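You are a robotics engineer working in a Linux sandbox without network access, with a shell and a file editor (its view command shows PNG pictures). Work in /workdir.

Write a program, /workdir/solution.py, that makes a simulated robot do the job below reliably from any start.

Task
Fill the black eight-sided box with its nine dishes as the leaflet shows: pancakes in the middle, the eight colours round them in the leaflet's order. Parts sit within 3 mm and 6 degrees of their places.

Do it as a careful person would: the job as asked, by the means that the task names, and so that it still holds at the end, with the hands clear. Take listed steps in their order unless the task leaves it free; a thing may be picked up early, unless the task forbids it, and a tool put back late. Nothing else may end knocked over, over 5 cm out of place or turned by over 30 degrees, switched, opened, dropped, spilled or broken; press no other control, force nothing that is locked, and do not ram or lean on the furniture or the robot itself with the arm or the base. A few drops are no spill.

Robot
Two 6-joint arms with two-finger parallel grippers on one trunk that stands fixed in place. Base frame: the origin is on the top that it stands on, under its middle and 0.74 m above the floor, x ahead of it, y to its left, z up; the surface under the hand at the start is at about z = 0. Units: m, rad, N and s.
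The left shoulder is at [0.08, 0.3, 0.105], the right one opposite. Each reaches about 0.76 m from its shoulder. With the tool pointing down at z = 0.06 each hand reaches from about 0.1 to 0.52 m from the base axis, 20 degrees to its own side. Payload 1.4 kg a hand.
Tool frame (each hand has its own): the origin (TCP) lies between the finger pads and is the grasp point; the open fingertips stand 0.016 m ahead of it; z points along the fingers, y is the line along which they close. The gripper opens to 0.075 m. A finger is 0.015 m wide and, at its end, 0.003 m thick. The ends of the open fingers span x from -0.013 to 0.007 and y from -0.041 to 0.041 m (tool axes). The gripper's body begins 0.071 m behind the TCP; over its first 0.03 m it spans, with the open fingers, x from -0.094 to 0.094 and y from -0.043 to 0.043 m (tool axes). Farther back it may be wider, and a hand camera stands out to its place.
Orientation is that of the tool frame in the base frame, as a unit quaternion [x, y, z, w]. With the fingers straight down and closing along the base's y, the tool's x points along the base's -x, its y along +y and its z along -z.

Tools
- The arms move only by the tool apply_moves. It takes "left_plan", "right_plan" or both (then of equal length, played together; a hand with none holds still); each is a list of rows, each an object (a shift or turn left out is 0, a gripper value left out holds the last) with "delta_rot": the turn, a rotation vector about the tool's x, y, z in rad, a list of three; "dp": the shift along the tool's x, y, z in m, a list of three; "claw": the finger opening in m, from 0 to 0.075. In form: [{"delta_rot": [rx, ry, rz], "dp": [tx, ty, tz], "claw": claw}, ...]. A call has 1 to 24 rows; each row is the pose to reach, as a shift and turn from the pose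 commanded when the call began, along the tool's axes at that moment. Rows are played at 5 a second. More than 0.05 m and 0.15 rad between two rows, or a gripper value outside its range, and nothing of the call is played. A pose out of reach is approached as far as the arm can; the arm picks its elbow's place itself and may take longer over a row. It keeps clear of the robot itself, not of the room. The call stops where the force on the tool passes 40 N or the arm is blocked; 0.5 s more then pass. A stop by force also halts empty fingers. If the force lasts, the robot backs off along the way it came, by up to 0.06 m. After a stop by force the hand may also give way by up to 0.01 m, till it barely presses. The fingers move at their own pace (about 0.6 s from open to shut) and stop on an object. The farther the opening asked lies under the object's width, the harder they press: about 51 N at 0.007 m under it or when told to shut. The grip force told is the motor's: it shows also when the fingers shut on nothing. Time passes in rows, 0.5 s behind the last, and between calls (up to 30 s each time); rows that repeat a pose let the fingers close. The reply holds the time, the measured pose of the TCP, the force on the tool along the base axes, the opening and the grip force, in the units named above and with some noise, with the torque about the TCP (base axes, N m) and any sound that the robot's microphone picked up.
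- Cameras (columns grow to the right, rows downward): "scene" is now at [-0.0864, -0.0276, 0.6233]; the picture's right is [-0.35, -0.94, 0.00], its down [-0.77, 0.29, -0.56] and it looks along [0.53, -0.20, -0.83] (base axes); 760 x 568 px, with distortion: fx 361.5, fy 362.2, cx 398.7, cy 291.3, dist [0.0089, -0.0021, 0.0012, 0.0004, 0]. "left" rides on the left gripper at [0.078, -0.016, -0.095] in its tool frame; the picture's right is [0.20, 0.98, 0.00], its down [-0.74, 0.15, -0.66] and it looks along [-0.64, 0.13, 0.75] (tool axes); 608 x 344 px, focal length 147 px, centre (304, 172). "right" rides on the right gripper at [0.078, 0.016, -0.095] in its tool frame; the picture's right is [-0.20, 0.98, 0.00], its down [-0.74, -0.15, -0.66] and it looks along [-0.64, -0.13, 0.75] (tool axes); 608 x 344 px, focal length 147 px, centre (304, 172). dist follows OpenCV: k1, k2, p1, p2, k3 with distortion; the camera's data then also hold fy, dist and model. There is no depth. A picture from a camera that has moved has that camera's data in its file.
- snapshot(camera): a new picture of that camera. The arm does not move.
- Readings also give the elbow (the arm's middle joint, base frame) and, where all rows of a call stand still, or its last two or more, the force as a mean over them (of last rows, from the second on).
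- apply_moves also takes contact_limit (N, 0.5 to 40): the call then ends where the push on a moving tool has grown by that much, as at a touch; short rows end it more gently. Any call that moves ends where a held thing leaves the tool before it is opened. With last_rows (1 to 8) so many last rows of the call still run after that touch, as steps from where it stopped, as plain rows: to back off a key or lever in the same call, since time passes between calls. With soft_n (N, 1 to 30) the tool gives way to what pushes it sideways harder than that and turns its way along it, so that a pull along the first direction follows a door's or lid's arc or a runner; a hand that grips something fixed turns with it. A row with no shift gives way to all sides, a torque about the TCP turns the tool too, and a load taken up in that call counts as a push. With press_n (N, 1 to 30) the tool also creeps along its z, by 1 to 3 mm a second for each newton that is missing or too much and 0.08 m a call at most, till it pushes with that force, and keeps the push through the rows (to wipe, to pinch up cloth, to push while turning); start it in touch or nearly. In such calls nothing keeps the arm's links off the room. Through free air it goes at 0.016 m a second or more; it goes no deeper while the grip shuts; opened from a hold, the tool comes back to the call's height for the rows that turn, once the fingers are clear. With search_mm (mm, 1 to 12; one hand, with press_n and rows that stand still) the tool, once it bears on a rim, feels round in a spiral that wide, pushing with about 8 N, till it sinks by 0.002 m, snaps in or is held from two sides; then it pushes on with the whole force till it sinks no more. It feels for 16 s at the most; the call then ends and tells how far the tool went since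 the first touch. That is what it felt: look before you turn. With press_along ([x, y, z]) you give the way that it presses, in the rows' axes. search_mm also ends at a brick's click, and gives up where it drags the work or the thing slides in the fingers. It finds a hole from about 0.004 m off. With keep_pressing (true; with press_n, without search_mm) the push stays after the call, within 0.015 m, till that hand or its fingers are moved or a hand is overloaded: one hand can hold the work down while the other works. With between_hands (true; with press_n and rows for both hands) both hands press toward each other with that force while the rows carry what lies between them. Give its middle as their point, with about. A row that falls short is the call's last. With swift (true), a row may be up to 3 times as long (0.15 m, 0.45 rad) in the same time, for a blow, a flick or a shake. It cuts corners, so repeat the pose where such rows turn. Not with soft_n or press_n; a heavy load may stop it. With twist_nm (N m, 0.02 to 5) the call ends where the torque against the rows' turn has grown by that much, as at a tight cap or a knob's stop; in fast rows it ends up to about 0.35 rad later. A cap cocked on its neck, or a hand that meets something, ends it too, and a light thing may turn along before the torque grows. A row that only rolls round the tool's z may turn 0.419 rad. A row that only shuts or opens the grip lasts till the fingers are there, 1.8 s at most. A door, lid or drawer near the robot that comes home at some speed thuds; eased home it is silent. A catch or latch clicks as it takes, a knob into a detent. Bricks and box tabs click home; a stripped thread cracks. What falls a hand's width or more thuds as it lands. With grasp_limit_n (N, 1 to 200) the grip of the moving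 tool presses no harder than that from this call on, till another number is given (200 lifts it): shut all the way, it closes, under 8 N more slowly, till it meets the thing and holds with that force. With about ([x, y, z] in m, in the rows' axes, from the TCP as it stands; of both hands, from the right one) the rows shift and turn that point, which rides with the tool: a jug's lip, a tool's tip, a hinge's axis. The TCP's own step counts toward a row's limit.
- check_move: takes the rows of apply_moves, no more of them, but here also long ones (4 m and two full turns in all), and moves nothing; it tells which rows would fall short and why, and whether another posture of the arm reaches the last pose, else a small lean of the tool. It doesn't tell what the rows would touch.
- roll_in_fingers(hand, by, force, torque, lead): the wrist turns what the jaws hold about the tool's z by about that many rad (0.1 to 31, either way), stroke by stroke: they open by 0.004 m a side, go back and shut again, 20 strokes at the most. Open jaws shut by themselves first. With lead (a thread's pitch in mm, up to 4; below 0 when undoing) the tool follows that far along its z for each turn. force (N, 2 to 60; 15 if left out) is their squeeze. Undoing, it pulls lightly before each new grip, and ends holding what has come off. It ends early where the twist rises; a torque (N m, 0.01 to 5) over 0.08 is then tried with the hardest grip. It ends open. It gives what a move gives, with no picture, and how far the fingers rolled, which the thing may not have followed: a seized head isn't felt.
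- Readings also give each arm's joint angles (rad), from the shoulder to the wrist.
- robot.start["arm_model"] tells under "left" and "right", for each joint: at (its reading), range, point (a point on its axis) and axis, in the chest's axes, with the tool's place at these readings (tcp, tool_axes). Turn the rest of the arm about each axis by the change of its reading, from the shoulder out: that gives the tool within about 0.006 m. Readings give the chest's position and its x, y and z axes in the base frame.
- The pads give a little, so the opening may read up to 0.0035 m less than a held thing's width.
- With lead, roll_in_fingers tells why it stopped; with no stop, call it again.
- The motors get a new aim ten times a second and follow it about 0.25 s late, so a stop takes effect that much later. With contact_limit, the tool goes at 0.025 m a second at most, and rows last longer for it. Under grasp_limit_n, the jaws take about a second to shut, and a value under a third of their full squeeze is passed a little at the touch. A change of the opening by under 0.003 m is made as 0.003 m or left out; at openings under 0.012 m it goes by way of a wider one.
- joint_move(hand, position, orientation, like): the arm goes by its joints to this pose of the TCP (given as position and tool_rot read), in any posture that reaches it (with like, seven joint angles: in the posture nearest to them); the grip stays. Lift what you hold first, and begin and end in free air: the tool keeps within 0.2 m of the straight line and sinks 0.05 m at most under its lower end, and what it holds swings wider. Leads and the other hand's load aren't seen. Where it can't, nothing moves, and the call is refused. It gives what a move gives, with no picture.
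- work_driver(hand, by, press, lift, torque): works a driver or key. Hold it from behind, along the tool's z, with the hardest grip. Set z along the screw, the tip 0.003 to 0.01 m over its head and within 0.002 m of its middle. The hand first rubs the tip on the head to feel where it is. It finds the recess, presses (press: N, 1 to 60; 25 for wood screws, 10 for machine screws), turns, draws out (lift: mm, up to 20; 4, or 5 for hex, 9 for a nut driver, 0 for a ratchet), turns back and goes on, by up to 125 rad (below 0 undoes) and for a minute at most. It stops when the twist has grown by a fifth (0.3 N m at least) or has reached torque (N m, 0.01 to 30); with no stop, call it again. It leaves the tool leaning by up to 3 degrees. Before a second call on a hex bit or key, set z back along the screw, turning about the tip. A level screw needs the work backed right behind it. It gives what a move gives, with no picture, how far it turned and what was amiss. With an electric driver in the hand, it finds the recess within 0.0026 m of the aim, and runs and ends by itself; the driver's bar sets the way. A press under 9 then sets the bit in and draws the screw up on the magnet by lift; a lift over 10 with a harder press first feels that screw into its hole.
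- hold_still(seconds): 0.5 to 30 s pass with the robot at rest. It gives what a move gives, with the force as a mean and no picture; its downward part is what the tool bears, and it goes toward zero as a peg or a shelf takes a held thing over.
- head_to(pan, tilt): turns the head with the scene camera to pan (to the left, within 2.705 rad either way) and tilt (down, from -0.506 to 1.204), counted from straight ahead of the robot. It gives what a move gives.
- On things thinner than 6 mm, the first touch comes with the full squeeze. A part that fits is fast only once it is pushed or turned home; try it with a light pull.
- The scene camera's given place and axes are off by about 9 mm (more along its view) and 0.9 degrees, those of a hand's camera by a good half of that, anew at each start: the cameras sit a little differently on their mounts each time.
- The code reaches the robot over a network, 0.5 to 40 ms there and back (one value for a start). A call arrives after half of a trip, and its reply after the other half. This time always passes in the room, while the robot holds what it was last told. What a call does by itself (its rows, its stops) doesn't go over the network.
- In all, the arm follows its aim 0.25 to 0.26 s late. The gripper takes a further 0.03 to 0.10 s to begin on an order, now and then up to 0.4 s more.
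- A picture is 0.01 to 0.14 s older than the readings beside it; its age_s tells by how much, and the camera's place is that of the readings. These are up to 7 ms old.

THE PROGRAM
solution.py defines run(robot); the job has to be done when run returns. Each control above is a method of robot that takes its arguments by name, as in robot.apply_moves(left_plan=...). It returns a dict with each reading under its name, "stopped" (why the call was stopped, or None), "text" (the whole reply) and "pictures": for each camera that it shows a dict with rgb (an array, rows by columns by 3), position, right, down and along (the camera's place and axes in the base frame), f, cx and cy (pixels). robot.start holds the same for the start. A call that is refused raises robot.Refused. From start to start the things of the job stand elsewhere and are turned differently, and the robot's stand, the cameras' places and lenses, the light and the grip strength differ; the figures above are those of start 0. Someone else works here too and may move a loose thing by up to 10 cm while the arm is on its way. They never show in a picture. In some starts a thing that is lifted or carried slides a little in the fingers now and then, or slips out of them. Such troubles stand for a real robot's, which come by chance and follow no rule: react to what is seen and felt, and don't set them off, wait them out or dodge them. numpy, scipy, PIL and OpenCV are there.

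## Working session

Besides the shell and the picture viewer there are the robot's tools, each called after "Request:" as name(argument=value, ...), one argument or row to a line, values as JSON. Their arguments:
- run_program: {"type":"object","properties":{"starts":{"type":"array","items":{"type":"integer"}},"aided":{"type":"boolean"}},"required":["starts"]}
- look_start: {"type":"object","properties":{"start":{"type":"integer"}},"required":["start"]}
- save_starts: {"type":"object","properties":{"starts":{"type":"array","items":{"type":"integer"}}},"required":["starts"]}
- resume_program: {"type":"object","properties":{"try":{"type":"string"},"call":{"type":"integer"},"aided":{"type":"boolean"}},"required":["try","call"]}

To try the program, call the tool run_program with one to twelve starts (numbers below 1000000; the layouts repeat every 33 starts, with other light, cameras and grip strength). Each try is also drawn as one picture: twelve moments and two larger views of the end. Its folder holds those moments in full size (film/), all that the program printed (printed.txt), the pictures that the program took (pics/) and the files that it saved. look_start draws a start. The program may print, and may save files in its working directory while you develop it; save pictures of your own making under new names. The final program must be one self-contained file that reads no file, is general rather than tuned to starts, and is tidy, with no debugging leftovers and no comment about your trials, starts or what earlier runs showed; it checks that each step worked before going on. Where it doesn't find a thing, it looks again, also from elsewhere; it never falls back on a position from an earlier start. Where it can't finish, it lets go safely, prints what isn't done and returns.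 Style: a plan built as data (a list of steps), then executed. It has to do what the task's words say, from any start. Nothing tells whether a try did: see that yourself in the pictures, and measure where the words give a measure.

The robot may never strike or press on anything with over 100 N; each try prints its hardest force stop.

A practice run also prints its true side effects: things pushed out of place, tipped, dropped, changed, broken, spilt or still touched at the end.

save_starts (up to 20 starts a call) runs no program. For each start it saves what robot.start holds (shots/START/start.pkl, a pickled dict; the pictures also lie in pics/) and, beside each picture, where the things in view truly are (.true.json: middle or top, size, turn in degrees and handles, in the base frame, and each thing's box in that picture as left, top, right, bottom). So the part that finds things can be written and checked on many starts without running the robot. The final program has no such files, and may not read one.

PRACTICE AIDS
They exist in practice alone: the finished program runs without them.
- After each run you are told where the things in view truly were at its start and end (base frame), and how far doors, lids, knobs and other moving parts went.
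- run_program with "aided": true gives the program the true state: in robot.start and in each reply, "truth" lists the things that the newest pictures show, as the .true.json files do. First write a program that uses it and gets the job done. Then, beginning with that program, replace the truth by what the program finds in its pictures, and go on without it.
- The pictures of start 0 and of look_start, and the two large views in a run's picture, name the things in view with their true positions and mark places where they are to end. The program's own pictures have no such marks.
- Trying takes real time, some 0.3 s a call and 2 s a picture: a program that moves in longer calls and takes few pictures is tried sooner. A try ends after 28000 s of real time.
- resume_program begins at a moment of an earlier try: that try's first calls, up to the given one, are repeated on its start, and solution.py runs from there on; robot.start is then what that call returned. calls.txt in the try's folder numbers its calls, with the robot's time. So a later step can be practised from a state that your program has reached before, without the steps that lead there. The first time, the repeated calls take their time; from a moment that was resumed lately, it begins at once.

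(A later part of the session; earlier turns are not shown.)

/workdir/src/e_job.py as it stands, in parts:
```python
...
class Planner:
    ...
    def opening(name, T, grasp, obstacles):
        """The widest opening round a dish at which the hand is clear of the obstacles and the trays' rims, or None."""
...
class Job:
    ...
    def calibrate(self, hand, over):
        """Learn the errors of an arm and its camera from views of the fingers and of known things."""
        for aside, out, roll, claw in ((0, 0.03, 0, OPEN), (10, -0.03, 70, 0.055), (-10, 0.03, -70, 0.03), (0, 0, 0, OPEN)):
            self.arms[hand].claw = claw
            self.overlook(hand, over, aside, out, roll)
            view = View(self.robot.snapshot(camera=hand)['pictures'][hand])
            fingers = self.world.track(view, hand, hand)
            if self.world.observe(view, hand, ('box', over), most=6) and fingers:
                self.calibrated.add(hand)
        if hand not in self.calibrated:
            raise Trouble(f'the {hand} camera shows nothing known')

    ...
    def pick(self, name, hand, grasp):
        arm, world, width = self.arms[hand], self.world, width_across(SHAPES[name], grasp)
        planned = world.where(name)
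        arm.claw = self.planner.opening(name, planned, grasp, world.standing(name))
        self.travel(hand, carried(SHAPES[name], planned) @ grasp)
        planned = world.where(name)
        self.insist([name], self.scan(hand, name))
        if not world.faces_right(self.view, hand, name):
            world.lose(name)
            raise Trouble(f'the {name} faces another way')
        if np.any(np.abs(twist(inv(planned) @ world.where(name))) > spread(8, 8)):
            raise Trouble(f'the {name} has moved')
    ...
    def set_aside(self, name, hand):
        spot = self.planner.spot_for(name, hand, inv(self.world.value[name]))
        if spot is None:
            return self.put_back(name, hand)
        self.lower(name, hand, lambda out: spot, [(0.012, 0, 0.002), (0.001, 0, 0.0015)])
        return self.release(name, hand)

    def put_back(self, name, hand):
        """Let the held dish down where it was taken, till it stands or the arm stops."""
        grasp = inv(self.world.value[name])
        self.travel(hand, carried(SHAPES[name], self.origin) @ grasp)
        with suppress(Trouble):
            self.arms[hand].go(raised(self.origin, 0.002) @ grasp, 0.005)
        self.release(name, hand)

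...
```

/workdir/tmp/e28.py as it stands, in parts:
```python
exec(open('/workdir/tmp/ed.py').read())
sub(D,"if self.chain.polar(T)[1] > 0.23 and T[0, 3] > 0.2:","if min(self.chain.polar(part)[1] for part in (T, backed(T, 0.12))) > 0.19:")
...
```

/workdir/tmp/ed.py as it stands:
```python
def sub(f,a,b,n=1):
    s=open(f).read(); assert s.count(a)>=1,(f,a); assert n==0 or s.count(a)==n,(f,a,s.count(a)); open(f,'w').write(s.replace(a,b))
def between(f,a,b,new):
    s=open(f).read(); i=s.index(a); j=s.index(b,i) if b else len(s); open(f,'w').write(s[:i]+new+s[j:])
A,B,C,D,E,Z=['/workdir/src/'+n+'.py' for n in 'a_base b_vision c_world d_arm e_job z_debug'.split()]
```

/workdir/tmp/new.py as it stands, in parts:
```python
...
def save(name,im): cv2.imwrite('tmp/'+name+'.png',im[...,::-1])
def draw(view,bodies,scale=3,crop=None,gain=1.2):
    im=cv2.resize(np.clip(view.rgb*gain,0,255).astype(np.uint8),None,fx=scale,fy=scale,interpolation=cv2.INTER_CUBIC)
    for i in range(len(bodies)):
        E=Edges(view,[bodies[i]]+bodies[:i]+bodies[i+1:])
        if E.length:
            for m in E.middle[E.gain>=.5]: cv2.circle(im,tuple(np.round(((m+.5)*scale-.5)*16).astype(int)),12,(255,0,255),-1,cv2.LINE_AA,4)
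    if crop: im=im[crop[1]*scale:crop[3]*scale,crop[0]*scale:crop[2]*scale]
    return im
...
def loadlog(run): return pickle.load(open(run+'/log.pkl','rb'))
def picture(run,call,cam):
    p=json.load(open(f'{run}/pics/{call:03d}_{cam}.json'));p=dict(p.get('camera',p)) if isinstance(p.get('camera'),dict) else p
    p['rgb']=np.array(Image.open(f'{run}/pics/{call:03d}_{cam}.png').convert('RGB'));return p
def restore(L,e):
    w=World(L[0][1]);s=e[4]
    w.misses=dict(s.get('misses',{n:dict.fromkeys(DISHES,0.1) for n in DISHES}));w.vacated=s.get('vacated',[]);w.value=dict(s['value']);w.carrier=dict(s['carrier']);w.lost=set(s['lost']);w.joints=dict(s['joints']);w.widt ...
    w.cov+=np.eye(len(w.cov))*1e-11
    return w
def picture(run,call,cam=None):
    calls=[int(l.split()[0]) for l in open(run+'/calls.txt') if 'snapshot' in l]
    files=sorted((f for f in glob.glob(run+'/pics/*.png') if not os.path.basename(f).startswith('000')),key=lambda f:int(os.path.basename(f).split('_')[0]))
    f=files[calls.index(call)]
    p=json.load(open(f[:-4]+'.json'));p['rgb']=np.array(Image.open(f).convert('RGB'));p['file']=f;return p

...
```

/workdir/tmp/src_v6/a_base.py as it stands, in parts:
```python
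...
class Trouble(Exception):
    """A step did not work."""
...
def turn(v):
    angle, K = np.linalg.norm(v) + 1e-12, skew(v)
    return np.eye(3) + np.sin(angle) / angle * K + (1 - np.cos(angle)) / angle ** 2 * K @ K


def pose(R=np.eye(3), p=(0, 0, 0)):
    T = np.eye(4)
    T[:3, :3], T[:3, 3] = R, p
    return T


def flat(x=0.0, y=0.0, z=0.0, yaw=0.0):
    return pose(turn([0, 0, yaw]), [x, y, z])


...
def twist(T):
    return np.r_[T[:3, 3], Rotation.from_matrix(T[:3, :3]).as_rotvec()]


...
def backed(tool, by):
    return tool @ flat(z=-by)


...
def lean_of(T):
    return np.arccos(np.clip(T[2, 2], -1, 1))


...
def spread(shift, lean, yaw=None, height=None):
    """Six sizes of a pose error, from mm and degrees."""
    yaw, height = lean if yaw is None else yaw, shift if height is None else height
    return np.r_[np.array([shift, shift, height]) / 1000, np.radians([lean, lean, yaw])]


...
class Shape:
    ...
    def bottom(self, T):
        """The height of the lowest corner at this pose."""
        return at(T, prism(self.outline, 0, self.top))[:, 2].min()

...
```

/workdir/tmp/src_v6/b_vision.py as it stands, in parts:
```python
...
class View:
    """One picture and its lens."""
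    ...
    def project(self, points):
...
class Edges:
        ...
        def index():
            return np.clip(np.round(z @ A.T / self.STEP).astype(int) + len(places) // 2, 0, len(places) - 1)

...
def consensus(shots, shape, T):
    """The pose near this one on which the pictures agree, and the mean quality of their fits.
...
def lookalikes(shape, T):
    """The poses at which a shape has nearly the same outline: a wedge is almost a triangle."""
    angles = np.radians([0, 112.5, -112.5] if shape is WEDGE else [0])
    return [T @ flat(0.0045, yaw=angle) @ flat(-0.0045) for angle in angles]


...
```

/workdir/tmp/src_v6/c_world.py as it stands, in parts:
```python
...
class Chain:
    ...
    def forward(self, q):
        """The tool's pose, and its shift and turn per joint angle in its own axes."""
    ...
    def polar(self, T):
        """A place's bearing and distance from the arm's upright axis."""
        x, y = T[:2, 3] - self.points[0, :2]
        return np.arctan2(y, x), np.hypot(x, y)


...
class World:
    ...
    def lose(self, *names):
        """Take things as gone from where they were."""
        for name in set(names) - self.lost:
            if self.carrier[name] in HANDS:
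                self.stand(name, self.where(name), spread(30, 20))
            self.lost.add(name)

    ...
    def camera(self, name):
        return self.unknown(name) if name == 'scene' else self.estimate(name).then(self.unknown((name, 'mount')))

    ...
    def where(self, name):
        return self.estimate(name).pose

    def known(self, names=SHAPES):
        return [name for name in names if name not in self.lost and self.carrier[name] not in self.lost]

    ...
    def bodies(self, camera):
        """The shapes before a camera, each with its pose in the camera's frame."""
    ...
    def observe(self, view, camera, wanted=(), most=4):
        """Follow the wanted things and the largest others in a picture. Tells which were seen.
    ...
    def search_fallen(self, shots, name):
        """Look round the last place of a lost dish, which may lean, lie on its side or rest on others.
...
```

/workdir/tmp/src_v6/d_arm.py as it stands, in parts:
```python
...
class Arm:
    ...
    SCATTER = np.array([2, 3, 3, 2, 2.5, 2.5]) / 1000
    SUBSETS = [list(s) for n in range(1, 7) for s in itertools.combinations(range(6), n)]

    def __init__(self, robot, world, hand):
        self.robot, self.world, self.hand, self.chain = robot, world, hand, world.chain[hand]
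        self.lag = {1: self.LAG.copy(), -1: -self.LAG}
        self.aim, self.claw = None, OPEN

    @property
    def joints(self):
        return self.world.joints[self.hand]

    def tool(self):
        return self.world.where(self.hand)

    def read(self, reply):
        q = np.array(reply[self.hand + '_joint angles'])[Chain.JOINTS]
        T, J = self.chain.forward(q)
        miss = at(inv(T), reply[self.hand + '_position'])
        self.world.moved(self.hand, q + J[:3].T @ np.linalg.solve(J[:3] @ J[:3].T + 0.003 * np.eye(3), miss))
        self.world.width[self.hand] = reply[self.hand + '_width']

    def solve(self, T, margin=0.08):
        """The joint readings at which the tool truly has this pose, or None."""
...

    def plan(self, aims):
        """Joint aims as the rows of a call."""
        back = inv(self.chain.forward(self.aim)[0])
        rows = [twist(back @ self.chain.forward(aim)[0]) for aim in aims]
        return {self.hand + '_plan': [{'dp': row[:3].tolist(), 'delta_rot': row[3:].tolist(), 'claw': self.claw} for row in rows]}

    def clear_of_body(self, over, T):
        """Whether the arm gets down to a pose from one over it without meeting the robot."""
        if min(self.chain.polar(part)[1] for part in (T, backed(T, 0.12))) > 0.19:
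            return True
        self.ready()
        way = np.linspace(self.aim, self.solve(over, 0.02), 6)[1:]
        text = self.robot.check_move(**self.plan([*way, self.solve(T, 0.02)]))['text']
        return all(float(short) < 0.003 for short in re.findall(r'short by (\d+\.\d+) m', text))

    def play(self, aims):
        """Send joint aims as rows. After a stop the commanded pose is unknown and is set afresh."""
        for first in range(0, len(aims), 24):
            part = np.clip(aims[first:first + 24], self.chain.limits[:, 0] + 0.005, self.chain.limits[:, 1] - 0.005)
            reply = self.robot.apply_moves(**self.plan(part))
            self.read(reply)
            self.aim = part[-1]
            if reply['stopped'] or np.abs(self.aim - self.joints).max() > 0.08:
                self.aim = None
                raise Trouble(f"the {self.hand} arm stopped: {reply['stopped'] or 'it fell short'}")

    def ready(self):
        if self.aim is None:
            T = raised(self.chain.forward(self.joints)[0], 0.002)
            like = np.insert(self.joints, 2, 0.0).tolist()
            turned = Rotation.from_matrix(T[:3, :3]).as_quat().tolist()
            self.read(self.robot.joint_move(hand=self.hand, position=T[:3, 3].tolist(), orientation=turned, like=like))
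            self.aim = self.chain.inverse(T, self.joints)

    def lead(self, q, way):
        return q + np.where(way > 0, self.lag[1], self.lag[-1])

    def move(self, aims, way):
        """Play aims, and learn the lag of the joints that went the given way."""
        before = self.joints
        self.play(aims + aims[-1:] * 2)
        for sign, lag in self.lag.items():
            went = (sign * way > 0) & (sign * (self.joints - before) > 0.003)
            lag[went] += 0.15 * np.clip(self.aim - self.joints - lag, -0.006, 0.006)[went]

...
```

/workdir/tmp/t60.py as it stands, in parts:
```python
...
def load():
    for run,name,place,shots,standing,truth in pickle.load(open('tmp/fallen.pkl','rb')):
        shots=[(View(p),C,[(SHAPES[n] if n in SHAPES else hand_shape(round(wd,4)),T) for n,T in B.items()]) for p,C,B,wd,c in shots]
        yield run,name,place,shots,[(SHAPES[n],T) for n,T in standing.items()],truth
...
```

```bash
cd /workdir && export OMP_NUM_THREADS=1 && cat tmp/show.py; sed -n 163,175p runs/020_start14/notes.txt | cut -c1-200; python3 tmp/show.py 020_14:405 020_14:412 020_10:313 020_10:345 2>&1 | tail -5
```

```text
exec(open('/workdir/tmp/new.py').read())
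ims=[]
for arg in sys.argv[1:]:
    run,c=arg.split(':');run=glob.glob('runs/'+run.replace('_','_start'))[0];c=int(c);L=loadlog(run)
    e=next(e for e in L if e[0]=='state' and e[1]==c)
    w=restore(L,e);v=View(picture(run,c));B={k:b for k,b in w.bodies(e[2]).items() if b[0].gain.max()>0};seen=w.observe(v,e[2],e[3]);print(c,e[3],seen,'blur %.2f'%v.blur)
    B.update({k:b for k,b in w.bodies(e[2]).items() if b[0].gain.max()>0})
    sc=3 if len(sys.argv)<=3 else 2
    im=draw(v,list(B.values()),sc,gain=1.1) if e[2]!='scene' else draw(v,list(B.values()),2,gain=1.1)
    if e[2]!='scene': im=im[:sc*260,sc*90:sc*518]
    else: im=cv2.resize(im,(sc*428,sc*260))
    ims.append(im)
if len(ims)<=2: save('a',np.vstack(ims))
else:
    if len(ims)%2: ims.append(ims[0]*0)
    save('a',np.vstack([np.hstack(ims[k:k+2]) for k in range(0,len(ims),2)]))
[348 597s] DROPPED egg yolk share 0.32 [269.46 -93.91  96.  ]
[348 597s] TROUBLE dropped on purpose
[349 598s]   grip 0.040299999999977146 0.0403
[349 598s]   LOSE ('egg yolk',)
[351 602s]   grip 0.075 0.0749
[352 602s] search right still lost []
[353 602s] PICK egg yolk right lean 0 at [271.95 -71.74  13.78]
[355 607s] search right still lost []
[357 610s]   steer 1.8/3.4 [-1.61  0.86 -0.02  0.08  0.14  0.24] calls 2
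[361 613s]   steer 0.6/1.4 [-0.2   0.32  0.36  0.08  0.17  0.04] calls 4
[362 615s]   grip 0.040299999999977146 0.0544
[365 617s] LOWER egg yolk True [ 243.55 -262.76] in hand [ 0.7  -0.22  2.48] lean 0.4
[366 621s] STOPPED stopped in row 10 (right hand): the held thing left the tool; the commanded pose is now the measured one | t: 621.1
405 ('egg yolk',) {'box', 'red pepper', 'egg yolk', 'radish'} blur 1.00
412 ('egg yolk',) {'red cabbage', 'radish', 'box', 'red pepper', 'egg yolk'} blur 1.01
313 ('black mushroom',) {'cucumber', 'red pepper', 'radish', 'black mushroom'} blur 0.67
345 ('black mushroom',) {'radish', 'cucumber', 'egg yolk', 'black mushroom'} blur 0.67
```

View /workdir/tmp/a.png

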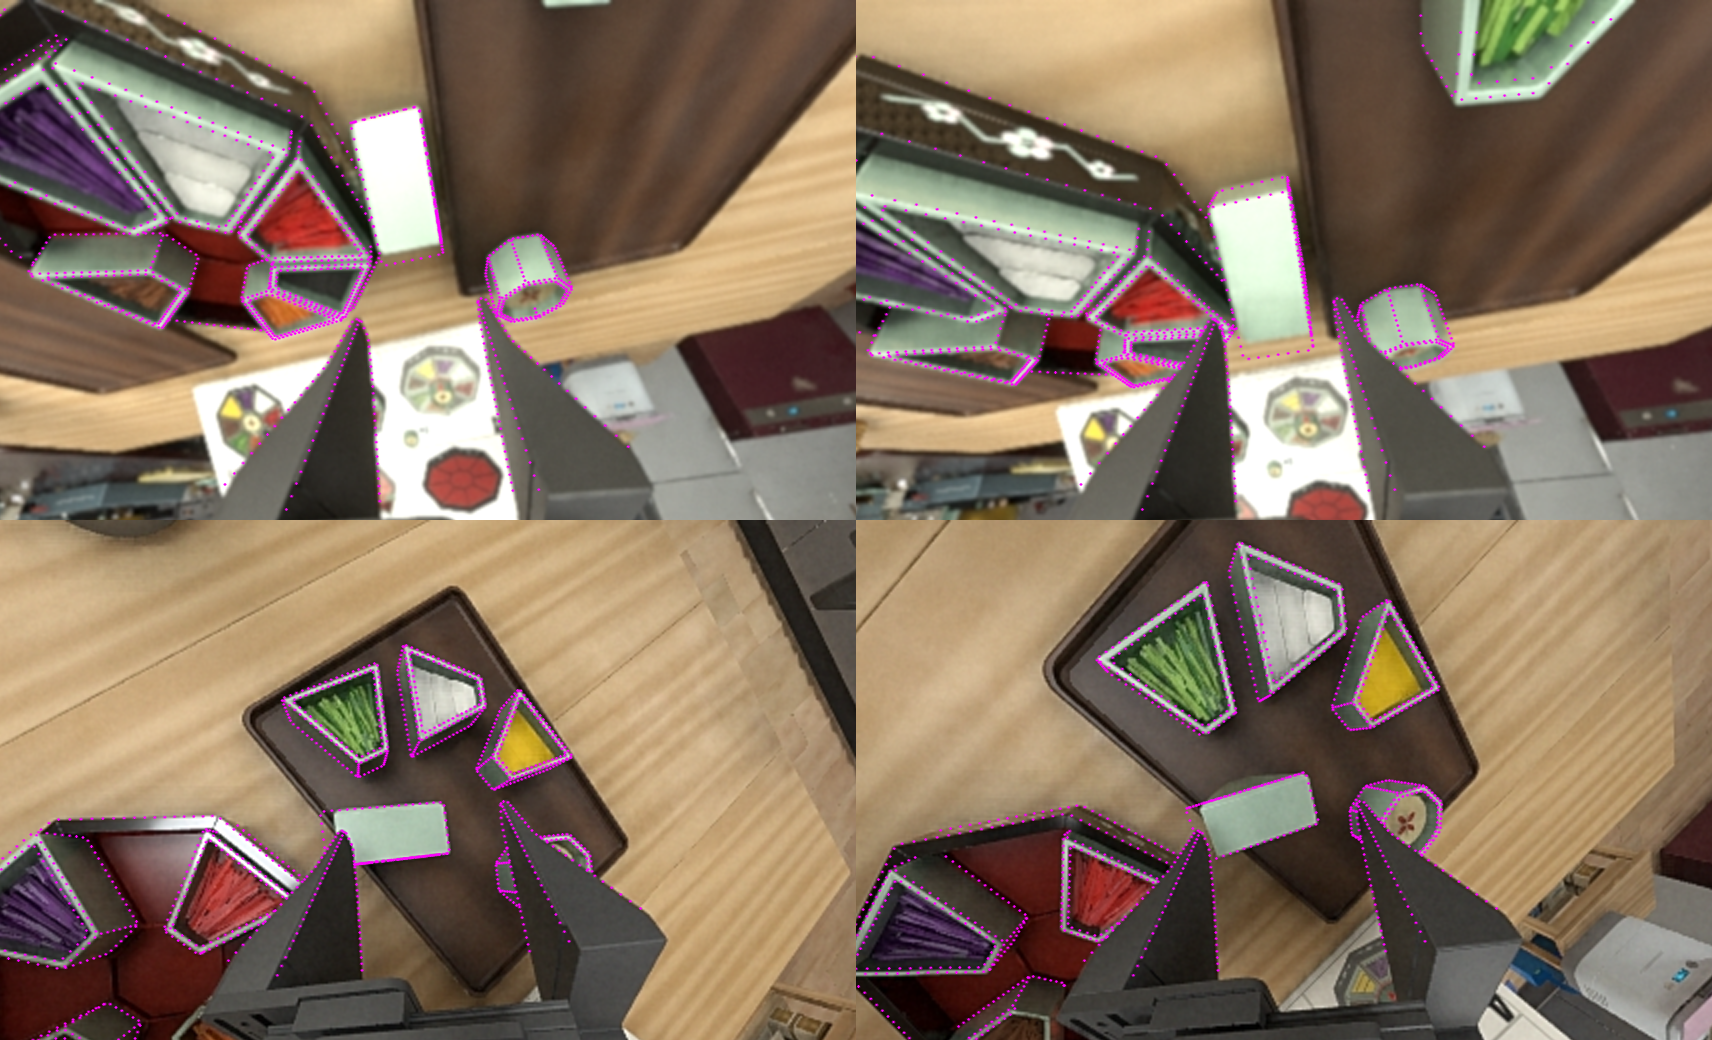

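```bash
cd /workdir && export OMP_NUM_THREADS=1 && cat > tmp/e29.py <<'EOF'
exec(open('/workdir/tmp/ed.py').read())
between(D,"        self.lag = {1: self.LAG.copy()","    @property","""        self.aim, self.claw, self.lag = self.joints, OPEN, {}
        self.anchor()

""")
between(D,"    def plan(self, aims):","    def lead(self, q, way):",'''    def plan(self, aims):
        """Joint aims as the rows of a call, whose turn may grow past a half."""
        back, last, rows = inv(self.chain.forward(self.aim)[0]), np.zeros(3), []
        for aim in aims:
            shift, turned = twist(back @ self.chain.forward(aim)[0]).reshape(2, 3)
            other_way = turned * (1 - 2 * np.pi / (np.linalg.norm(turned) + 1e-9))
            last = min(turned, other_way, key=lambda way: np.linalg.norm(way - last))
            rows.append({'dp': shift.tolist(), 'delta_rot': last.tolist(), 'claw': self.claw})
        return {self.hand + '_plan': rows}

    def clear_of_body(self, over, T):
        """Whether the arm gets down to a pose from one over it without meeting the robot."""
        if min(self.chain.polar(part)[1] for part in (T, backed(T, 0.12))) > 0.19:
            return True
        way = np.linspace(self.aim, self.solve(over, 0.02), 6)[1:]
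        text = self.robot.check_move(**self.plan([*way, self.solve(T, 0.02)]))['text']
        return all(float(short) < 0.003 for short in re.findall(r'body; short by (\\d+\\.\\d+) m', text))

    def follow(self, reply):
        """Take in the reply to a move. After a stop, the aim is where the arm stands."""
        self.read(reply)
        if reply['stopped'] or np.abs(self.aim - self.joints).max() > 0.08:
            self.aim = self.joints
            raise Trouble(f"the {self.hand} arm stopped: {reply['stopped'] or 'it fell short'}")

    def play(self, aims):
        """Send joint aims as rows."""
        for first in range(0, len(aims), 24):
            part = np.clip(aims[first:first + 24], self.chain.limits[:, 0] + 0.005, self.chain.limits[:, 1] - 0.005)
            reply = self.robot.apply_moves(**self.plan(part))
            self.aim = part[-1]
            self.follow(reply)

    def anchor(self):
        """Command the aim outright: rows count from the commanded pose, which the robot may have cut short."""
        T, like = self.chain.forward(self.aim)[0], np.insert(self.aim, 2, 0.0).tolist()
        turned = Rotation.from_matrix(T[:3, :3]).as_quat().tolist()
        with suppress(self.robot.Refused):
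            self.follow(self.robot.joint_move(hand=self.hand, position=T[:3, 3].tolist(), orientation=turned, like=like))

''')
sub(D,"        self.aim, self.claw, self.lag = self.joints, OPEN, {}\n","        self.aim, self.claw, self.lag = self.joints, OPEN, {1: self.LAG.copy(), -1: -self.LAG}\n")
sub(D,"        self.ready()\n","",0)
sub(E,"""        planned = world.where(name)
        arm.claw = self.planner.opening(name, planned""","""        arm.anchor()
        planned = world.where(name)
        arm.claw = self.planner.opening(name, planned""")
sub(E,"""                self.put_back(name, hand)

    # ---- the plan""","""                self.put_back(name, hand)
            arm.anchor()

    # ---- the plan""")
EOF
python3 tmp/e29.py && grep -n "ready\|aim is None\|aim = None" src/* tmp/new.py tmp/t22.py tmp/t50.py tmp/t66.py tmp/t67.py; cat tmp/t63.py; cat tmp/t67.py
```

```text
src=open('/workdir/tmp/t60.py').read();exec(src[src.index("def load"):src.index("if __name__")].join([src[:src.index("from scipy")],'']))
out=[]
for k,(run,name,place,shots,standing,truth) in enumerate(load()):
    if k%2!=int(sys.argv[1]): continue
    L=loadlog(run);shape=SHAPES[name];print(run,name,truth['centre'],truth['tilt'],truth['yaw'])
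    calls=[s[4] for s in pickle.load(open('tmp/fallen.pkl','rb'))[k][3]]
    e=[e for e in L if e[0]=='state' and e[1]==calls[-1]][0];w=restore(L,e);w.put(name,'table',place,spread(3,3));w.lose(name)
    for n in range(1,len(shots)+1):
        t0=time.time();w.search_fallen(shots[:n],name);T=w.where(name)
        print('  ',n,'lost' if name in w.lost else 'FOUND',(at(T,shape.middle)*1e3).round(),'lean %3.0f yaw %4.0f'%(np.degrees(lean_of(T)),np.degrees(np.arctan2(-T[1,1],-T[0,1]))),'%.0fs'%(time.time()-t0),flush=True)
        if name not in w.lost: break
    out.append((run,name,calls[-1],T))
pickle.dump(out,open('tmp/fallen_found%s.pkl'%sys.argv[1],'wb'))
exec(open('/workdir/tmp/new.py').read())
class R: pass
def job_at(run,call):
    L=loadlog(run);e=[e for e in L if e[0]=='state' and e[1]==call][0]
    r=R();r.start=L[0][1];j=Job(r);w=restore(L,e);j.world=w;j.planner.world=w
    for a in j.arms.values(): a.world=w
    j.view=View(picture(run,call));j.cam=e[2]
    return j
if __name__=='__main__' and len(sys.argv)>3:
    j=job_at('runs/'+sys.argv[1],int(sys.argv[2]));w=j.world;P=j.planner;name=sys.argv[3];shape=SHAPES[name];w.lost.discard(name)
    T=w.where(name);obst=w.standing(name)
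    for g in spare_grasps(shape):
        tool=T@g;lean=np.degrees(lean_of(tool@DOWN))
        if lean<62:
            claw=round(min(width_across(shape,g)+.009,OPEN),3);skin=at(tool,hand_skin(claw))
            print('lean %2.0f grasp lean %2.0f'%(lean,np.degrees(lean_of(g@DOWN))),g[:3,1],'reach',[[j.arms[h].solve(t) is not None for t in (carried(shape,T)@g,tool)] for h in HANDS],'low %.0f'%(skin[:,2].min()*1e3),'intr %.1f'%(intrusion(skin,obst,.001)*1e3),'w %.0f'%(width_across(shape,g)*1e3))
    print([len(list(P.takes(name,h,spare_grasps))) for h in HANDS],len(list(itertools.islice(P.stopovers(name),50))))
    save('a',draw(j.view,list(w.bodies(j.cam).values()),2))
```

```bash
cd /workdir && export OMP_NUM_THREADS=1 && cat > tmp/e30.py <<'EOF'
exec(open('/workdir/tmp/ed.py').read())
sub(D,"-self.LAG}\n        self.anchor()\n","-self.LAG}\n")
sub(E,"""        for aside, out, roll, claw in ((0, 0.03, 0, OPEN)""","""        self.arms[hand].anchor()
        for aside, out, roll, claw in ((0, 0.03, 0, OPEN)""")
EOF
python3 tmp/e30.py; sed -n 1,40p tmp/t60.py | cut -c1-260; grep -l fallen.pkl tmp/*.py; grep -h "FALLEN.*FOUND" runs/01[6-9]*/notes.txt runs/020*/notes.txt | cut -c1-150
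```

```text
exec(open('/workdir/tmp/new.py').read())
from scipy.ndimage import binary_fill_holes
def glaze(view, bodies):
    red, green = view.rgb[..., 0], view.rgb[..., 1]
    pale = binary_fill_holes((green > 0.95 * red) & (green > 45))
    rays = np.c_[(np.indices(red.shape)[::-1].reshape(2, -1).T - view.centre) / view.focal, np.ones(red.size)]
    evidence = pale.astype(np.float32)
    for shape, T in bodies:
        hidden = shape.hides(T, rays).reshape(red.shape)
        evidence[hidden & ~(pale & (shape is BOX))] = 0.4
    return evidence
def load():
    for run,name,place,shots,standing,truth in pickle.load(open('tmp/fallen.pkl','rb')):
        shots=[(View(p),C,[(SHAPES[n] if n in SHAPES else hand_shape(round(wd,4)),T) for n,T in B.items()]) for p,C,B,wd,c in shots]
        yield run,name,place,shots,[(SHAPES[n],T) for n,T in standing.items()],truth
if __name__=='__main__':
    ims=[]
    for run,name,place,shots,standing,truth in load():
        for v,C,B in shots[1:4]:
            t0=time.time();g=glaze(v,B);ims.append(np.hstack([v.rgb.astype(np.uint8)[:200:2,::2],np.dstack([(g*255).astype(np.uint8)]*3)[:200:2,::2]]))
    print(time.time()-t0)
    save('a',np.vstack([np.hstack(ims[k:k+3]) for k in range(0,len(ims),3)]))
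tmp/mkfallen.py
tmp/t60.py
tmp/t63.py
tmp/t64.py
tmp/t65.py
[169 340s] FALLEN 2 beef FOUND [ 281.99 -288.5    31.1 ] 49 180 true [[0.279, -0.286, 0.03], -180.0, 49]
[70 167s] FALLEN 3 red cabbage FOUND [ 192.06 -314.43   33.31] 53 -33 true [[0.196, -0.319, 0.032], -33.0, 53]
[269 478s] FALLEN 3 radish FOUND [ 302.3  -173.95   42.06] 84 168 true [[0.304, -0.173, 0.038], -12.0, 90]
[145 278s] FALLEN 2 beef FOUND [ 283.17 -289.87   31.15] 48 177 true [[0.281, -0.287, 0.03], 178.0, 48]
[269 500s] FALLEN 1 egg yolk FOUND [ 259.41 -212.02   46.37] 38 132 true [[0.256, -0.212, 0.045], 132.0, 38]
[467 777s] FALLEN 1 pancake FOUND [ 279.42 -106.33   66.94] 0 121 true [[0.278, -0.106, 0.066], -14.0, 0]
[85 151s] FALLEN 1 red pepper FOUND [ 285.51 -368.11   36.31] 51 1 true [[0.292, -0.378, 0.035], 0.0, 51]
[139 294s] FALLEN 4 beef FOUND [ 244.35 -321.55   31.72] 58 178 true [[0.248, -0.326, 0.031], 180.0, 57]
[331 606s] FALLEN 1 radish FOUND [ 243.48 -132.75   37.84] 28 39 true [[0.251, -0.126, 0.036], 39.0, 28]
[364 645s] FALLEN 1 cucumber FOUND [277.7  -45.39  29.75] 36 -65 true [[0.27, -0.048, 0.026], -67.0, 28]
[481 866s] FALLEN 3 pancake FOUND [248.79  34.95  32.06] 91 10 true [[0.242, 0.033, 0.033], 9.0, 90]
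[88 170s] FALLEN 1 beef FOUND [ 282.22 -249.72   39.15] 37 -171 true [[0.293, -0.247, 0.038], -171.0, 37]
[141 280s] FALLEN 1 carrot FOUND [ 337.72 -186.1    38.06] 30 -84 true [[0.347, -0.182, 0.035], -83.0, 24]
[280 635s] FALLEN 6 black mushroom FOUND [303.14 -21.26  33.8 ] 80 56 true [[0.309, -0.015, 0.032], 58.0, 90]
[86 213s] FALLEN 1 carrot FOUND [ 312.21 -254.11   40.07] 37 -103 true [[0.315, -0.244, 0.039], -103.0, 37]
[272 530s] FALLEN 4 beef FOUND [ 234.24 -330.57   21.61] 90 178 true [[0.24, -0.321, 0.021], 179.0, 90]
[493 1084s] FALLEN 3 radish FOUND [251.12  16.61  33.54] 90 -154 true [[0.251, 0.013, 0.032], 26.0, 90]
[588 1279s] FALLEN 1 pancake FOUND [ 293.16 -181.86   52.57] 35 -148 true [[0.291, -0.183, 0.05], 32.0, 36]
[392 736s] FALLEN 4 egg yolk FOUND [279.95 -98.93  19.56] 86 -175 true [[0.291, -0.099, 0.021], 174.0, 90]
[528 1007s] FALLEN 4 egg yolk FOUND [281.56 -97.33  20.75] 84 -170 true [[0.293, -0.098, 0.021], 174.0, 90]
[43 152s] FALLEN 4 red pepper FOUND [ 339.32 -388.61   25.74] 90 -54 true [[0.341, -0.39, 0.026], -53.0, 90]
[476 784s] FALLEN 1 cucumber FOUND [ 293.99 -140.7    60.59] 2 -104 true [[0.304, -0.14, 0.059], -104.0, 0]
[494 836s] FALLEN 1 cucumber FOUND [ 289.39 -167.86   42.47] 54 -95 true [[0.299, -0.167, 0.041], -95.0, 53]
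```

```bash
cd /workdir && export OMP_NUM_THREADS=1 && cat tmp/mkfallen.py | cut -c1-300
```

```text
# collects the pictures taken round each fallen dish
exec(open('/workdir/tmp/new.py').read())
cases=[]
for run,name,calls in (('011_start5','red pepper',(31,34,36,38,40,42,44)),('011_start5','red pepper',(83,85,87,90,92,94,96,98)),('011_start7','cucumber',(358,361,364,366,368,370,373)),('011_start7','cucumber',(411,413,418,421,423,425,426,427,428)),
    ('011_start1','beef',(158,161,164,167,169)),('011_start4','red cabbage',(59,61,63,65,67)),('011_start2','pancake',(458,460,462,466,471,474,477))):
    run='runs/'+run;L=loadlog(run);shots=[]
    for e in L:
        if e[0]=='state' and e[1] in calls and e[2]!='scene':
            w=restore(L,e);p=picture(run,e[1]);v=View(p)
            if not shots: place=w.where(name)
            w.lost.add(name);w.observe(v,e[2],(),9)
            shots.append((p,w.camera(e[2]).pose,{n:T for n,(s,T) in w.bodies(e[2]).items()},w.width[e[2]],e[1]))
    truth=[e[4][name] for e in L if e[0]=='seen' and e[1] in calls and name in e[4]][-1]
    cases.append((run,name,place,shots,{n:w.where(n) for n in w.known()},truth));print(run,name,len(shots),truth)
pickle.dump(cases,open('tmp/fallen.pkl','wb'))
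```

```bash
cd /workdir && export OMP_NUM_THREADS=1 && cat > tmp/mkfallen2.py <<'E'
exec(open('/workdir/tmp/new.py').read())
cases=[]
for run in sorted(glob.glob('runs/019_*')+glob.glob('runs/020_*')):
    L=loadlog(run);seq=[]
    for e in L:
        m=e[0]=='note' and re.match(r'\[(\d+) \d+s\] FALLEN (\d+) (.*?) (not found|FOUND)',e[1])
        if not m: continue
        if m[2]=='1': seq=[]
        seq.append(int(m[1]))
        if m[4]=='FOUND':
            name=m[3];shots=[]
            for c in seq:
                s=[s for s in L if s[0]=='state' and s[1]==c][0]
                w=restore(L,s);p=picture(run,c);v=View(p)
                if not shots: place=w.where(name)
                w.lost.add(name);w.observe(v,s[2],(),9)
                shots.append((p,w.camera(s[2]).pose,{n:T for n,(sh,T) in w.bodies(s[2]).items()},w.width[s[2]],c))
            truth=[s[4][name] for s in L if s[0]=='seen' and s[1] in seq and name in s[4]][-1]
            if truth.get('tilt',0)>45:
                cases.append((run,name,place,shots,{n:w.where(n) for n in w.known()},truth));print(run,name,len(shots),truth['centre'],truth['yaw'],truth['tilt'],flush=True)
pickle.dump(cases,open('tmp/fallen2.pkl','wb'))
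E
python3 tmp/mkfallen2.py
cat > tmp/t83.py <<'E'
src=open('/workdir/tmp/t60.py').read().replace('fallen.pkl','fallen2.pkl');exec(src[src.index("def load"):src.index("if __name__")].join([src[:src.index("from scipy")],'']))
def tell(T,shape): return '%s lean %3.0f yaw %4.0f bottom %.0f up %s'%((at(T,shape.middle)*1e3).round(),np.degrees(lean_of(T)),np.degrees(np.arctan2(-T[1,1],-T[0,1])),shape.bottom(T)*1e3,T[2,:3])
for k,(run,name,place,shots,standing,truth) in enumerate(load()):
    if k%2!=int(sys.argv[1]) or name=='pancake': continue
    L=loadlog(run);shape=SHAPES[name];print(run,name,truth['centre'],truth['tilt'],truth['yaw'])
    calls=[s[4] for s in pickle.load(open('tmp/fallen2.pkl','rb'))[k][3]]
    e=[e for e in L if e[0]=='state' and e[1]==calls[-1]][0];w=restore(L,e);w.put(name,'table',place,spread(3,3));w.lose(name)
    for n in range(1,len(shots)+1):
        w.search_fallen(shots[:n],name);T=w.where(name)
        print('  ',n,'lost' if name in w.lost else 'FOUND',tell(T,shape),flush=True)
        if name not in w.lost: break
    flip=flat(z=shape.top+DISH_FOOT)@pose(turn([np.pi,0,0]))
    for G in lookalikes(shape,T)+lookalikes(shape,T@flip):
        G,q=consensus(shots[:n],shape,G);print('      q %.3f'%q,tell(G,shape),flush=True)
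E
(python3 tmp/t83.py 0 > tmp/o0.txt 2>&1 & python3 tmp/t83.py 1 > tmp/o1.txt 2>&1; wait); cat tmp/o0.txt tmp/o1.txt
```

```text
runs/019_start1 beef 2 [0.281, -0.287, 0.03] 178.0 48
runs/019_start3 red pepper 1 [0.292, -0.378, 0.035] 0.0 51
runs/019_start4 beef 4 [0.248, -0.326, 0.031] 180.0 57
runs/019_start8 pancake 3 [0.242, 0.033, 0.033] 9.0 90
runs/020_start10 black mushroom 6 [0.309, -0.015, 0.032] 58.0 90
runs/020_start12 beef 4 [0.24, -0.321, 0.021] 179.0 90
runs/020_start13 radish 3 [0.251, 0.013, 0.032] 26.0 90
runs/020_start14 egg yolk 4 [0.291, -0.099, 0.021] 174.0 90
runs/020_start14 egg yolk 4 [0.293, -0.098, 0.021] 174.0 90
runs/020_start21 red pepper 4 [0.341, -0.39, 0.026] -53.0 90
runs/020_start9 cucumber 1 [0.299, -0.167, 0.041] -95.0 53
runs/019_start1 beef [0.281, -0.287, 0.03] 48 178.0
   1 lost [ 298. -240.   28.] lean   0 yaw  176 bottom 10 up [ 0. -0.  1.]
   2 FOUND [ 283. -290.   31.] lean  48 yaw  177 bottom -2 up [-0.74  0.01  0.67]
      q 0.729 [ 283. -290.   31.] lean  48 yaw  177 bottom -2 up [-0.74  0.01  0.67]
      q 0.545 [ 279. -297.   31.] lean  61 yaw  -54 bottom 4 up [0.33 0.81 0.49]
      q 0.525 [ 287. -295.   27.] lean  49 yaw   56 bottom -1 up [ 0.26 -0.71  0.66]
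      q 0.587 [ 283. -291.   31.] lean 128 yaw   -0 bottom -1 up [-0.78  0.02 -0.62]
      q 0.497 [ 288. -295.   28.] lean 130 yaw -125 bottom 2 up [ 0.33  0.69 -0.65]
      q 0.000 [ 279. -294.   26.] lean 132 yaw  120 bottom 1 up [ 0.29 -0.68 -0.67]
runs/019_start4 beef [0.248, -0.326, 0.031] 57 180.0
   1 lost [ 247. -281.   28.] lean   0 yaw  176 bottom 10 up [ 0. -0.  1.]
   2 lost [ 247. -281.   28.] lean   0 yaw  176 bottom 10 up [ 0. -0.  1.]
   3 lost [ 245. -322.   33.] lean  57 yaw  179 bottom -0 up [-0.84 -0.01  0.55]
   4 FOUND [ 244. -322.   32.] lean  58 yaw  179 bottom -1 up [-0.85 -0.01  0.53]
      q 0.659 [ 245. -322.   32.] lean  58 yaw  179 bottom -1 up [-0.85 -0.01  0.53]
      q 0.522 [ 239. -324.   26.] lean  58 yaw  -51 bottom -1 up [0.34 0.78 0.52]
      q 0.509 [ 250. -327.   25.] lean  55 yaw   59 bottom -4 up [ 0.27 -0.77  0.58]
      q 0.566 [ 245. -321.   32.] lean 121 yaw   -0 bottom -0 up [-0.86  0.01 -0.51]
      q 0.484 [ 250. -327.   20.] lean 120 yaw -124 bottom -7 up [ 0.29  0.81 -0.5 ]
      q 0.479 [ 239. -325.   22.] lean 118 yaw  119 bottom -7 up [ 0.25 -0.85 -0.46]
runs/020_start10 black mushroom [0.309, -0.015, 0.032] 90 58.0
   1 lost [280. -28.  23.] lean   0 yaw   52 bottom 5 up [0. 0. 1.]
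   2 lost [280. -28.  23.] lean   0 yaw   52 bottom 5 up [0. 0. 1.]
   3 lost [280. -28.  23.] lean   0 yaw   52 bottom 5 up [0. 0. 1.]
   4 lost [309. -15.  50.] lean 117 yaw   24 bottom 4 up [-0.5   0.74 -0.45]
   5 lost [309. -15.  50.] lean 117 yaw   24 bottom 4 up [-0.5   0.74 -0.45]
   6 lost [309. -15.  50.] lean 117 yaw   24 bottom 4 up [-0.5   0.74 -0.45]
      q 0.488 [311. -16.  50.] lean 123 yaw   18 bottom 6 up [-0.47  0.69 -0.55]
      q 0.526 [312. -24.  40.] lean 121 yaw -122 bottom 9 up [ 0.85  0.03 -0.52]
      q 0.461 [307. -29.  51.] lean 134 yaw  103 bottom 9 up [-0.41 -0.58 -0.7 ]
      q 0.586 [309. -14.  41.] lean  74 yaw -148 bottom -6 up [-0.46 -0.84  0.28]
      q 0.578 [301. -25.  43.] lean  74 yaw  -98 bottom -4 up [-0.45  0.85  0.27]
      q 0.601 [307. -20.  32.] lean  77 yaw   60 bottom 1 up [ 0.98 -0.05  0.22]
runs/020_start13 radish [0.251, 0.013, 0.032] 90 26.0
   1 lost [264. -54.  23.] lean   0 yaw   28 bottom 5 up [0. 0. 1.]
   2 lost [264. -54.  23.] lean   0 yaw   28 bottom 5 up [0. 0. 1.]
   3 FOUND [251.  17.  34.] lean  90 yaw -154 bottom 5 up [-1.   -0.02  0.01]
      q 0.663 [251.  17.  34.] lean  90 yaw -154 bottom 5 up [-1.   -0.02  0.01]
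      q 0.504 [247.  15.  25.] lean  89 yaw   23 bottom -1 up [0.26 0.97 0.01]
      q 0.503 [257.  19.  20.] lean  88 yaw   32 bottom -2 up [ 0.37 -0.93  0.03]
      q 0.644 [251.  16.  33.] lean  91 yaw   26 bottom 5 up [-1.    0.02 -0.01]
      q 0.576 [258.  21.  24.] lean  88 yaw -159 bottom 1 up [0.33 0.94 0.03]
      q 0.550 [246.  14.  24.] lean  89 yaw -153 bottom -2 up [ 0.25 -0.97  0.01]
runs/020_start14 egg yolk [0.293, -0.098, 0.021] 90 174.0
   1 lost [271. -99.  34.] lean  89 yaw  179 bottom 8 up [ 0.25 -0.97  0.02]
   2 lost [271. -99.  34.] lean  89 yaw  179 bottom 8 up [ 0.25 -0.97  0.02]
   3 lost [282. -98.  21.] lean  94 yaw    5 bottom -1 up [ 0.41  0.91 -0.06]
   4 lost [282. -98.  21.] lean  91 yaw   -3 bottom -1 up [ 0.4   0.92 -0.02]
      q 0.696 [282. -98.  21.] lean  91 yaw   -3 bottom -1 up [ 0.4   0.92 -0.02]
      q 0.665 [288. -98.  19.] lean  92 yaw   -6 bottom -9 up [ 0.72 -0.69 -0.03]
      q 0.527 [283. -98.  32.] lean  91 yaw  175 bottom 4 up [-1.   -0.   -0.02]
      q 0.697 [282. -97.  21.] lean  84 yaw -170 bottom -2 up [ 0.4  -0.91  0.1 ]
      q 0.528 [285. -97.  30.] lean  84 yaw   -3 bottom -3 up [-0.99  0.08  0.11]
      q 0.669 [288. -99.  19.] lean  87 yaw  174 bottom -9 up [0.71 0.7  0.06]
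runs/020_start9 cucumber [0.299, -0.167, 0.041] 53 -95.0
   1 FOUND [ 289. -168.   42.] lean  54 yaw  -95 bottom 8 up [0.67 0.45 0.59]
      q 0.872 [ 289. -168.   42.] lean  54 yaw  -95 bottom 8 up [0.67 0.45 0.59]
      q 0.704 [ 293. -175.   46.] lean  54 yaw   -3 bottom 13 up [ 0.16 -0.8   0.58]
      q 0.666 [ 293. -166.   54.] lean  54 yaw  128 bottom 10 up [-0.68  0.43  0.59]
      q 0.643 [ 291. -167.   42.] lean 119 yaw   86 bottom 9 up [ 0.73 -0.48 -0.49]
      q 0.551 [ 294. -162.   52.] lean 123 yaw  -55 bottom 8 up [-0.6  -0.58 -0.55]
      q 0.613 [ 293. -175.   47.] lean 121 yaw  174 bottom 15 up [ 0.15  0.85 -0.51]
runs/019_start3 red pepper [0.292, -0.378, 0.035] 51 0.0
   1 FOUND [ 286. -368.   36.] lean  51 yaw    1 bottom 3 up [-0.78 -0.01  0.63]
      q 0.773 [ 286. -368.   36.] lean  51 yaw    1 bottom 3 up [-0.78 -0.01  0.63]
      q 0.519 [ 290. -364.   34.] lean  50 yaw  123 bottom 7 up [0.29 0.71 0.64]
      q 0.579 [ 281. -364.   31.] lean  49 yaw -122 bottom 4 up [ 0.3  -0.7   0.65]
      q 0.547 [ 286. -369.   35.] lean 124 yaw  176 bottom 3 up [-0.83 -0.02 -0.56]
      q 0.000 [ 281. -364.   31.] lean 129 yaw   57 bottom 6 up [ 0.3   0.71 -0.63]
      q 0.000 [ 290. -364.   32.] lean 129 yaw  -57 bottom 6 up [ 0.29 -0.72 -0.63]
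runs/020_start12 beef [0.24, -0.321, 0.021] 90 179.0
   1 lost [ 250. -320.   23.] lean   0 yaw  141 bottom 5 up [0. 0. 1.]
   2 lost [ 250. -320.   23.] lean   0 yaw  141 bottom 5 up [0. 0. 1.]
   3 lost [ 235. -330.   19.] lean  89 yaw  175 bottom -3 up [0.36 0.93 0.02]
   4 FOUND [ 234. -331.   22.] lean  90 yaw  178 bottom -2 up [0.48 0.88 0.  ]
      q 0.645 [ 234. -331.   20.] lean  90 yaw  177 bottom -1 up [0.4  0.91 0.01]
      q 0.608 [ 227. -330.   19.] lean  89 yaw  178 bottom -9 up [ 0.72 -0.7   0.02]
      q 0.583 [ 231. -329.   28.] lean  88 yaw   -3 bottom -2 up [-1.   -0.06  0.03]
      q 0.662 [ 235. -330.   21.] lean  88 yaw    5 bottom -0 up [ 0.38 -0.92  0.04]
      q 0.515 [ 230. -330.   29.] lean  88 yaw  180 bottom -3 up [-0.99  0.12  0.04]
      q 0.612 [ 229. -330.   20.] lean  88 yaw   -1 bottom -8 up [0.72 0.7  0.03]
runs/020_start14 egg yolk [0.291, -0.099, 0.021] 90 174.0
   1 lost [ 263. -126.   28.] lean   0 yaw -135 bottom 10 up [-0. -0.  1.]
   2 lost [ 263. -126.   28.] lean   0 yaw -135 bottom 10 up [-0. -0.  1.]
   3 lost [280. -99.  20.] lean  91 yaw   -1 bottom -1 up [ 0.39  0.92 -0.02]
   4 FOUND [280. -99.  20.] lean  86 yaw -175 bottom -3 up [ 0.39 -0.92  0.06]
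      q 0.707 [280. -99.  20.] lean  86 yaw -175 bottom -3 up [ 0.39 -0.92  0.06]
      q 0.530 [283. -99.  27.] lean  88 yaw   -5 bottom -2 up [-1.    0.02  0.04]
      q 0.661 [ 289. -100.   18.] lean  88 yaw  173 bottom -10 up [0.69 0.72 0.04]
      q 0.703 [280. -99.  21.] lean  91 yaw   -4 bottom -1 up [ 0.39  0.92 -0.01]
      q 0.672 [ 287. -100.   19.] lean  91 yaw   -6 bottom -9 up [ 0.72 -0.69 -0.02]
      q 0.538 [ 282. -100.   33.] lean  92 yaw  176 bottom 5 up [-1.   -0.01 -0.04]
runs/020_start21 red pepper [0.341, -0.39, 0.026] 90 -53.0
   1 lost [ 374. -295.   23.] lean   0 yaw    7 bottom 5 up [0. 0. 1.]
   2 lost [ 374. -295.   23.] lean   0 yaw    7 bottom 5 up [0. 0. 1.]
   3 lost [ 339. -389.   25.] lean  90 yaw  -54 bottom 4 up [ 0.39 -0.92  0.01]
   4 FOUND [ 339. -389.   26.] lean  90 yaw  -53 bottom 5 up [ 0.39 -0.92  0.01]
      q 0.733 [ 339. -389.   26.] lean  90 yaw  -53 bottom 5 up [ 0.39 -0.92  0.01]
      q 0.576 [ 337. -385.   33.] lean  90 yaw  125 bottom 5 up [-1.    0.    0.01]
      q 0.634 [ 334. -382.   24.] lean  90 yaw  -57 bottom -3 up [0.69 0.72 0.01]
      q 0.561 [ 340. -389.   25.] lean  89 yaw  124 bottom 3 up [0.39 0.92 0.02]
      q 0.490 [ 334. -382.   22.] lean  89 yaw  127 bottom -5 up [ 0.68 -0.74  0.02]
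      q 0.000 [ 337. -385.   32.] lean  90 yaw  -54 bottom 4 up [-1.    0.   -0.01]
```

```bash
cd /workdir && for r in runs/0*; do [ -f $r/notes.txt ] || continue; n=$(grep -c "TROUBLE.*held thing left" $r/notes.txt); p=$(grep -c "PICK" $r/notes.txt); if [ $n -gt 0 ]; then echo "$r picks $p slips $n: $(grep -B14 'TROUBLE.*held thing left' $r/notes.txt | grep -E 'grip|LOWER|STOPPED' | cut -c1-60 | tr '\n' ';')"; else echo -n "${r#runs/}:$p "; fi; done
```

```text
006_start0:4 007_start0:9 007_start1:12 007_start3:4 008_start0:15 008_start1:16 008_start13:14 runs/008_start21 picks 28 slips 2: [318 699s]   grip 0.04 0.0542;[319 701s] STOPPED stopped in row 9 (right hand): the held t;left_gripper_force: 0.0;[529 1112s]   grip 0.04 0.055;[530 1115s] STOPPED stopped in row 7 (left hand): the held t;left_gripper_force: 0.1;
008_start3:11 008_start8:2 009_start10:14 009_start11:11 009_start12:9 runs/009_start14 picks 13 slips 1: [313 518s]   grip 0.04 0.0544;[314 520s] STOPPED stopped in row 8 (right hand): the held t;left_gripper_force: 0.1;
009_start15:13 009_start16:12 009_start4:12 runs/009_start5 picks 11 slips 1: [306 507s]   grip 0.04 0.0541;[308 510s] LOWER cucumber True [ 288.54 -235.36] in hand [ 0;[309 514s] STOPPED stopped in row 12 (right hand): the held ;left_gripper_force: 0.1;
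009_start7:14 runs/009_start9 picks 15 slips 1: [29 65s]   grip 0.04 0.0541;[30 68s] STOPPED stopped in row 7 (right hand): the held thi;left_gripper_force: 0.1;
010_start50:13 010_start51:13 010_start52:14 010_start53:14 010_start55:14 010_start56:14 010_start57:11 runs/010_start58 picks 12 slips 1: [224 390s]   grip 0.04 0.0544;[225 392s] STOPPED stopped in row 8 (right hand): the held t;left_gripper_force: 0.0;
011_start1:5 011_start2:14 011_start3:12 011_start4:2 011_start5:1 011_start7:12 016_start1:6 016_start4:14 016_start5:17 016_start7:16 019_start1:17 019_start2:18 runs/019_start3 picks 17 slips 1: [76 134s]   grip 0.040299999999977146 0.0542;[77 136s] STOPPED stopped in row 9 (right hand): the held th;left_gripper_force: 0.1;
019_start4:17 runs/019_start6 picks 18 slips 1: [29 74s]   grip 0.04030000000005263 0.0543;[30 77s] STOPPED stopped in row 10 (right hand): the held th;left_gripper_force: 0.2;
019_start8:24 020_start10:20 020_start12:22 020_start13:20 runs/020_start14 picks 23 slips 2: [244 439s]   grip 0.040299999999977146 0.0544;[245 441s] STOPPED stopped in row 6 (right hand): the held t;left_gripper_force: 0.1;[362 615s]   grip 0.040299999999977146 0.0544;[365 617s] LOWER egg yolk True [ 243.55 -262.76] in hand [ 0;[366 621s] STOPPED stopped in row 10 (right hand): the held ;left_gripper_force: 0.1;
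020_start21:10 runs/020_start9 picks 19 slips 1: [483 817s]   grip 0.040299999999977146 0.0541;[485 819s] LOWER cucumber True [ 326.3  -211.67] in hand [-0;[486 820s] STOPPED stopped in row 5 (right hand): the held t;left_gripper_force: 0.0;
```

```bash
cd /workdir && export OMP_NUM_THREADS=1 && cat > tmp/t84.py <<'E'
src=open('/workdir/tmp/t60.py').read().replace('fallen.pkl','fallen2.pkl');exec(src[src.index("def load"):src.index("if __name__")].join([src[:src.index("from scipy")],'']))
def tell(T,shape): return '%s lean %3.0f yaw %4.0f bottom %.0f up %s'%((at(T,shape.middle)*1e3).round(),np.degrees(lean_of(T)),np.degrees(np.arctan2(-T[1,1],-T[0,1])),shape.bottom(T)*1e3,T[2,:3])
run,name,place,shots,standing,truth=list(load())[4];shape=WEDGE
best=None
for sgn in (1,-1):
  for yaw in (58,238):
    T=flat(.306,-.018,.0326,np.radians(yaw+90))@pose(turn([0,sgn*np.pi/2,0]))@flat(*-shape.middle)
    G,q=consensus(shots,shape,T);print(sgn,yaw,tell(T,shape),'->%.3f'%q,tell(G,shape))
    if best is None or q>best[0]: best=q,G
ims=[]
for v,C,B in shots:
    f=fit(v,shape,inv(C)@best[1],np.diag(spread(1.5,2)**2),B,tries=2);print('%.2f'%f.quality,f.length)
    u=v.project(at(inv(C)@best[1],shape.middle)).astype(int);u=np.clip(u,60,[548,284])
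    im=draw(v,[(shape,inv(C)@best[1])]+B[-1:],4,(u[0]-60,u[1]-60,u[0]+60,u[1]+60),1.1);ims.append(im)
save('a',np.vstack([np.hstack(ims[:3]),np.hstack(ims[3:6])]))
E
python3 tmp/t84.py
```

```text
1 58 [306. -18.  33.] lean  90 yaw   58 bottom 5 up [-1.  0.  0.] ->0.000 [306. -18.  33.] lean  90 yaw   58 bottom 5 up [-1.  0.  0.]
1 238 [306. -18.  33.] lean  90 yaw -122 bottom 5 up [-1.  0.  0.] ->0.000 [306. -18.  33.] lean  90 yaw -122 bottom 5 up [-1.  0.  0.]
-1 58 [306. -18.  33.] lean  90 yaw   58 bottom 5 up [1. 0. 0.] ->0.642 [303. -20.  33.] lean  81 yaw   58 bottom 3 up [ 0.99 -0.    0.15]
-1 238 [306. -18.  33.] lean  90 yaw -122 bottom 5 up [1. 0. 0.] ->0.484 [308. -21.  31.] lean 103 yaw -122 bottom 0 up [ 0.97  0.01 -0.23]
0.68 49.09974875021438
0.46 180.57518604979984
0.73 87.74658043988012
0.51 63.11530509091424
0.82 95.08933239623093
0.63 62.56941285515765
```

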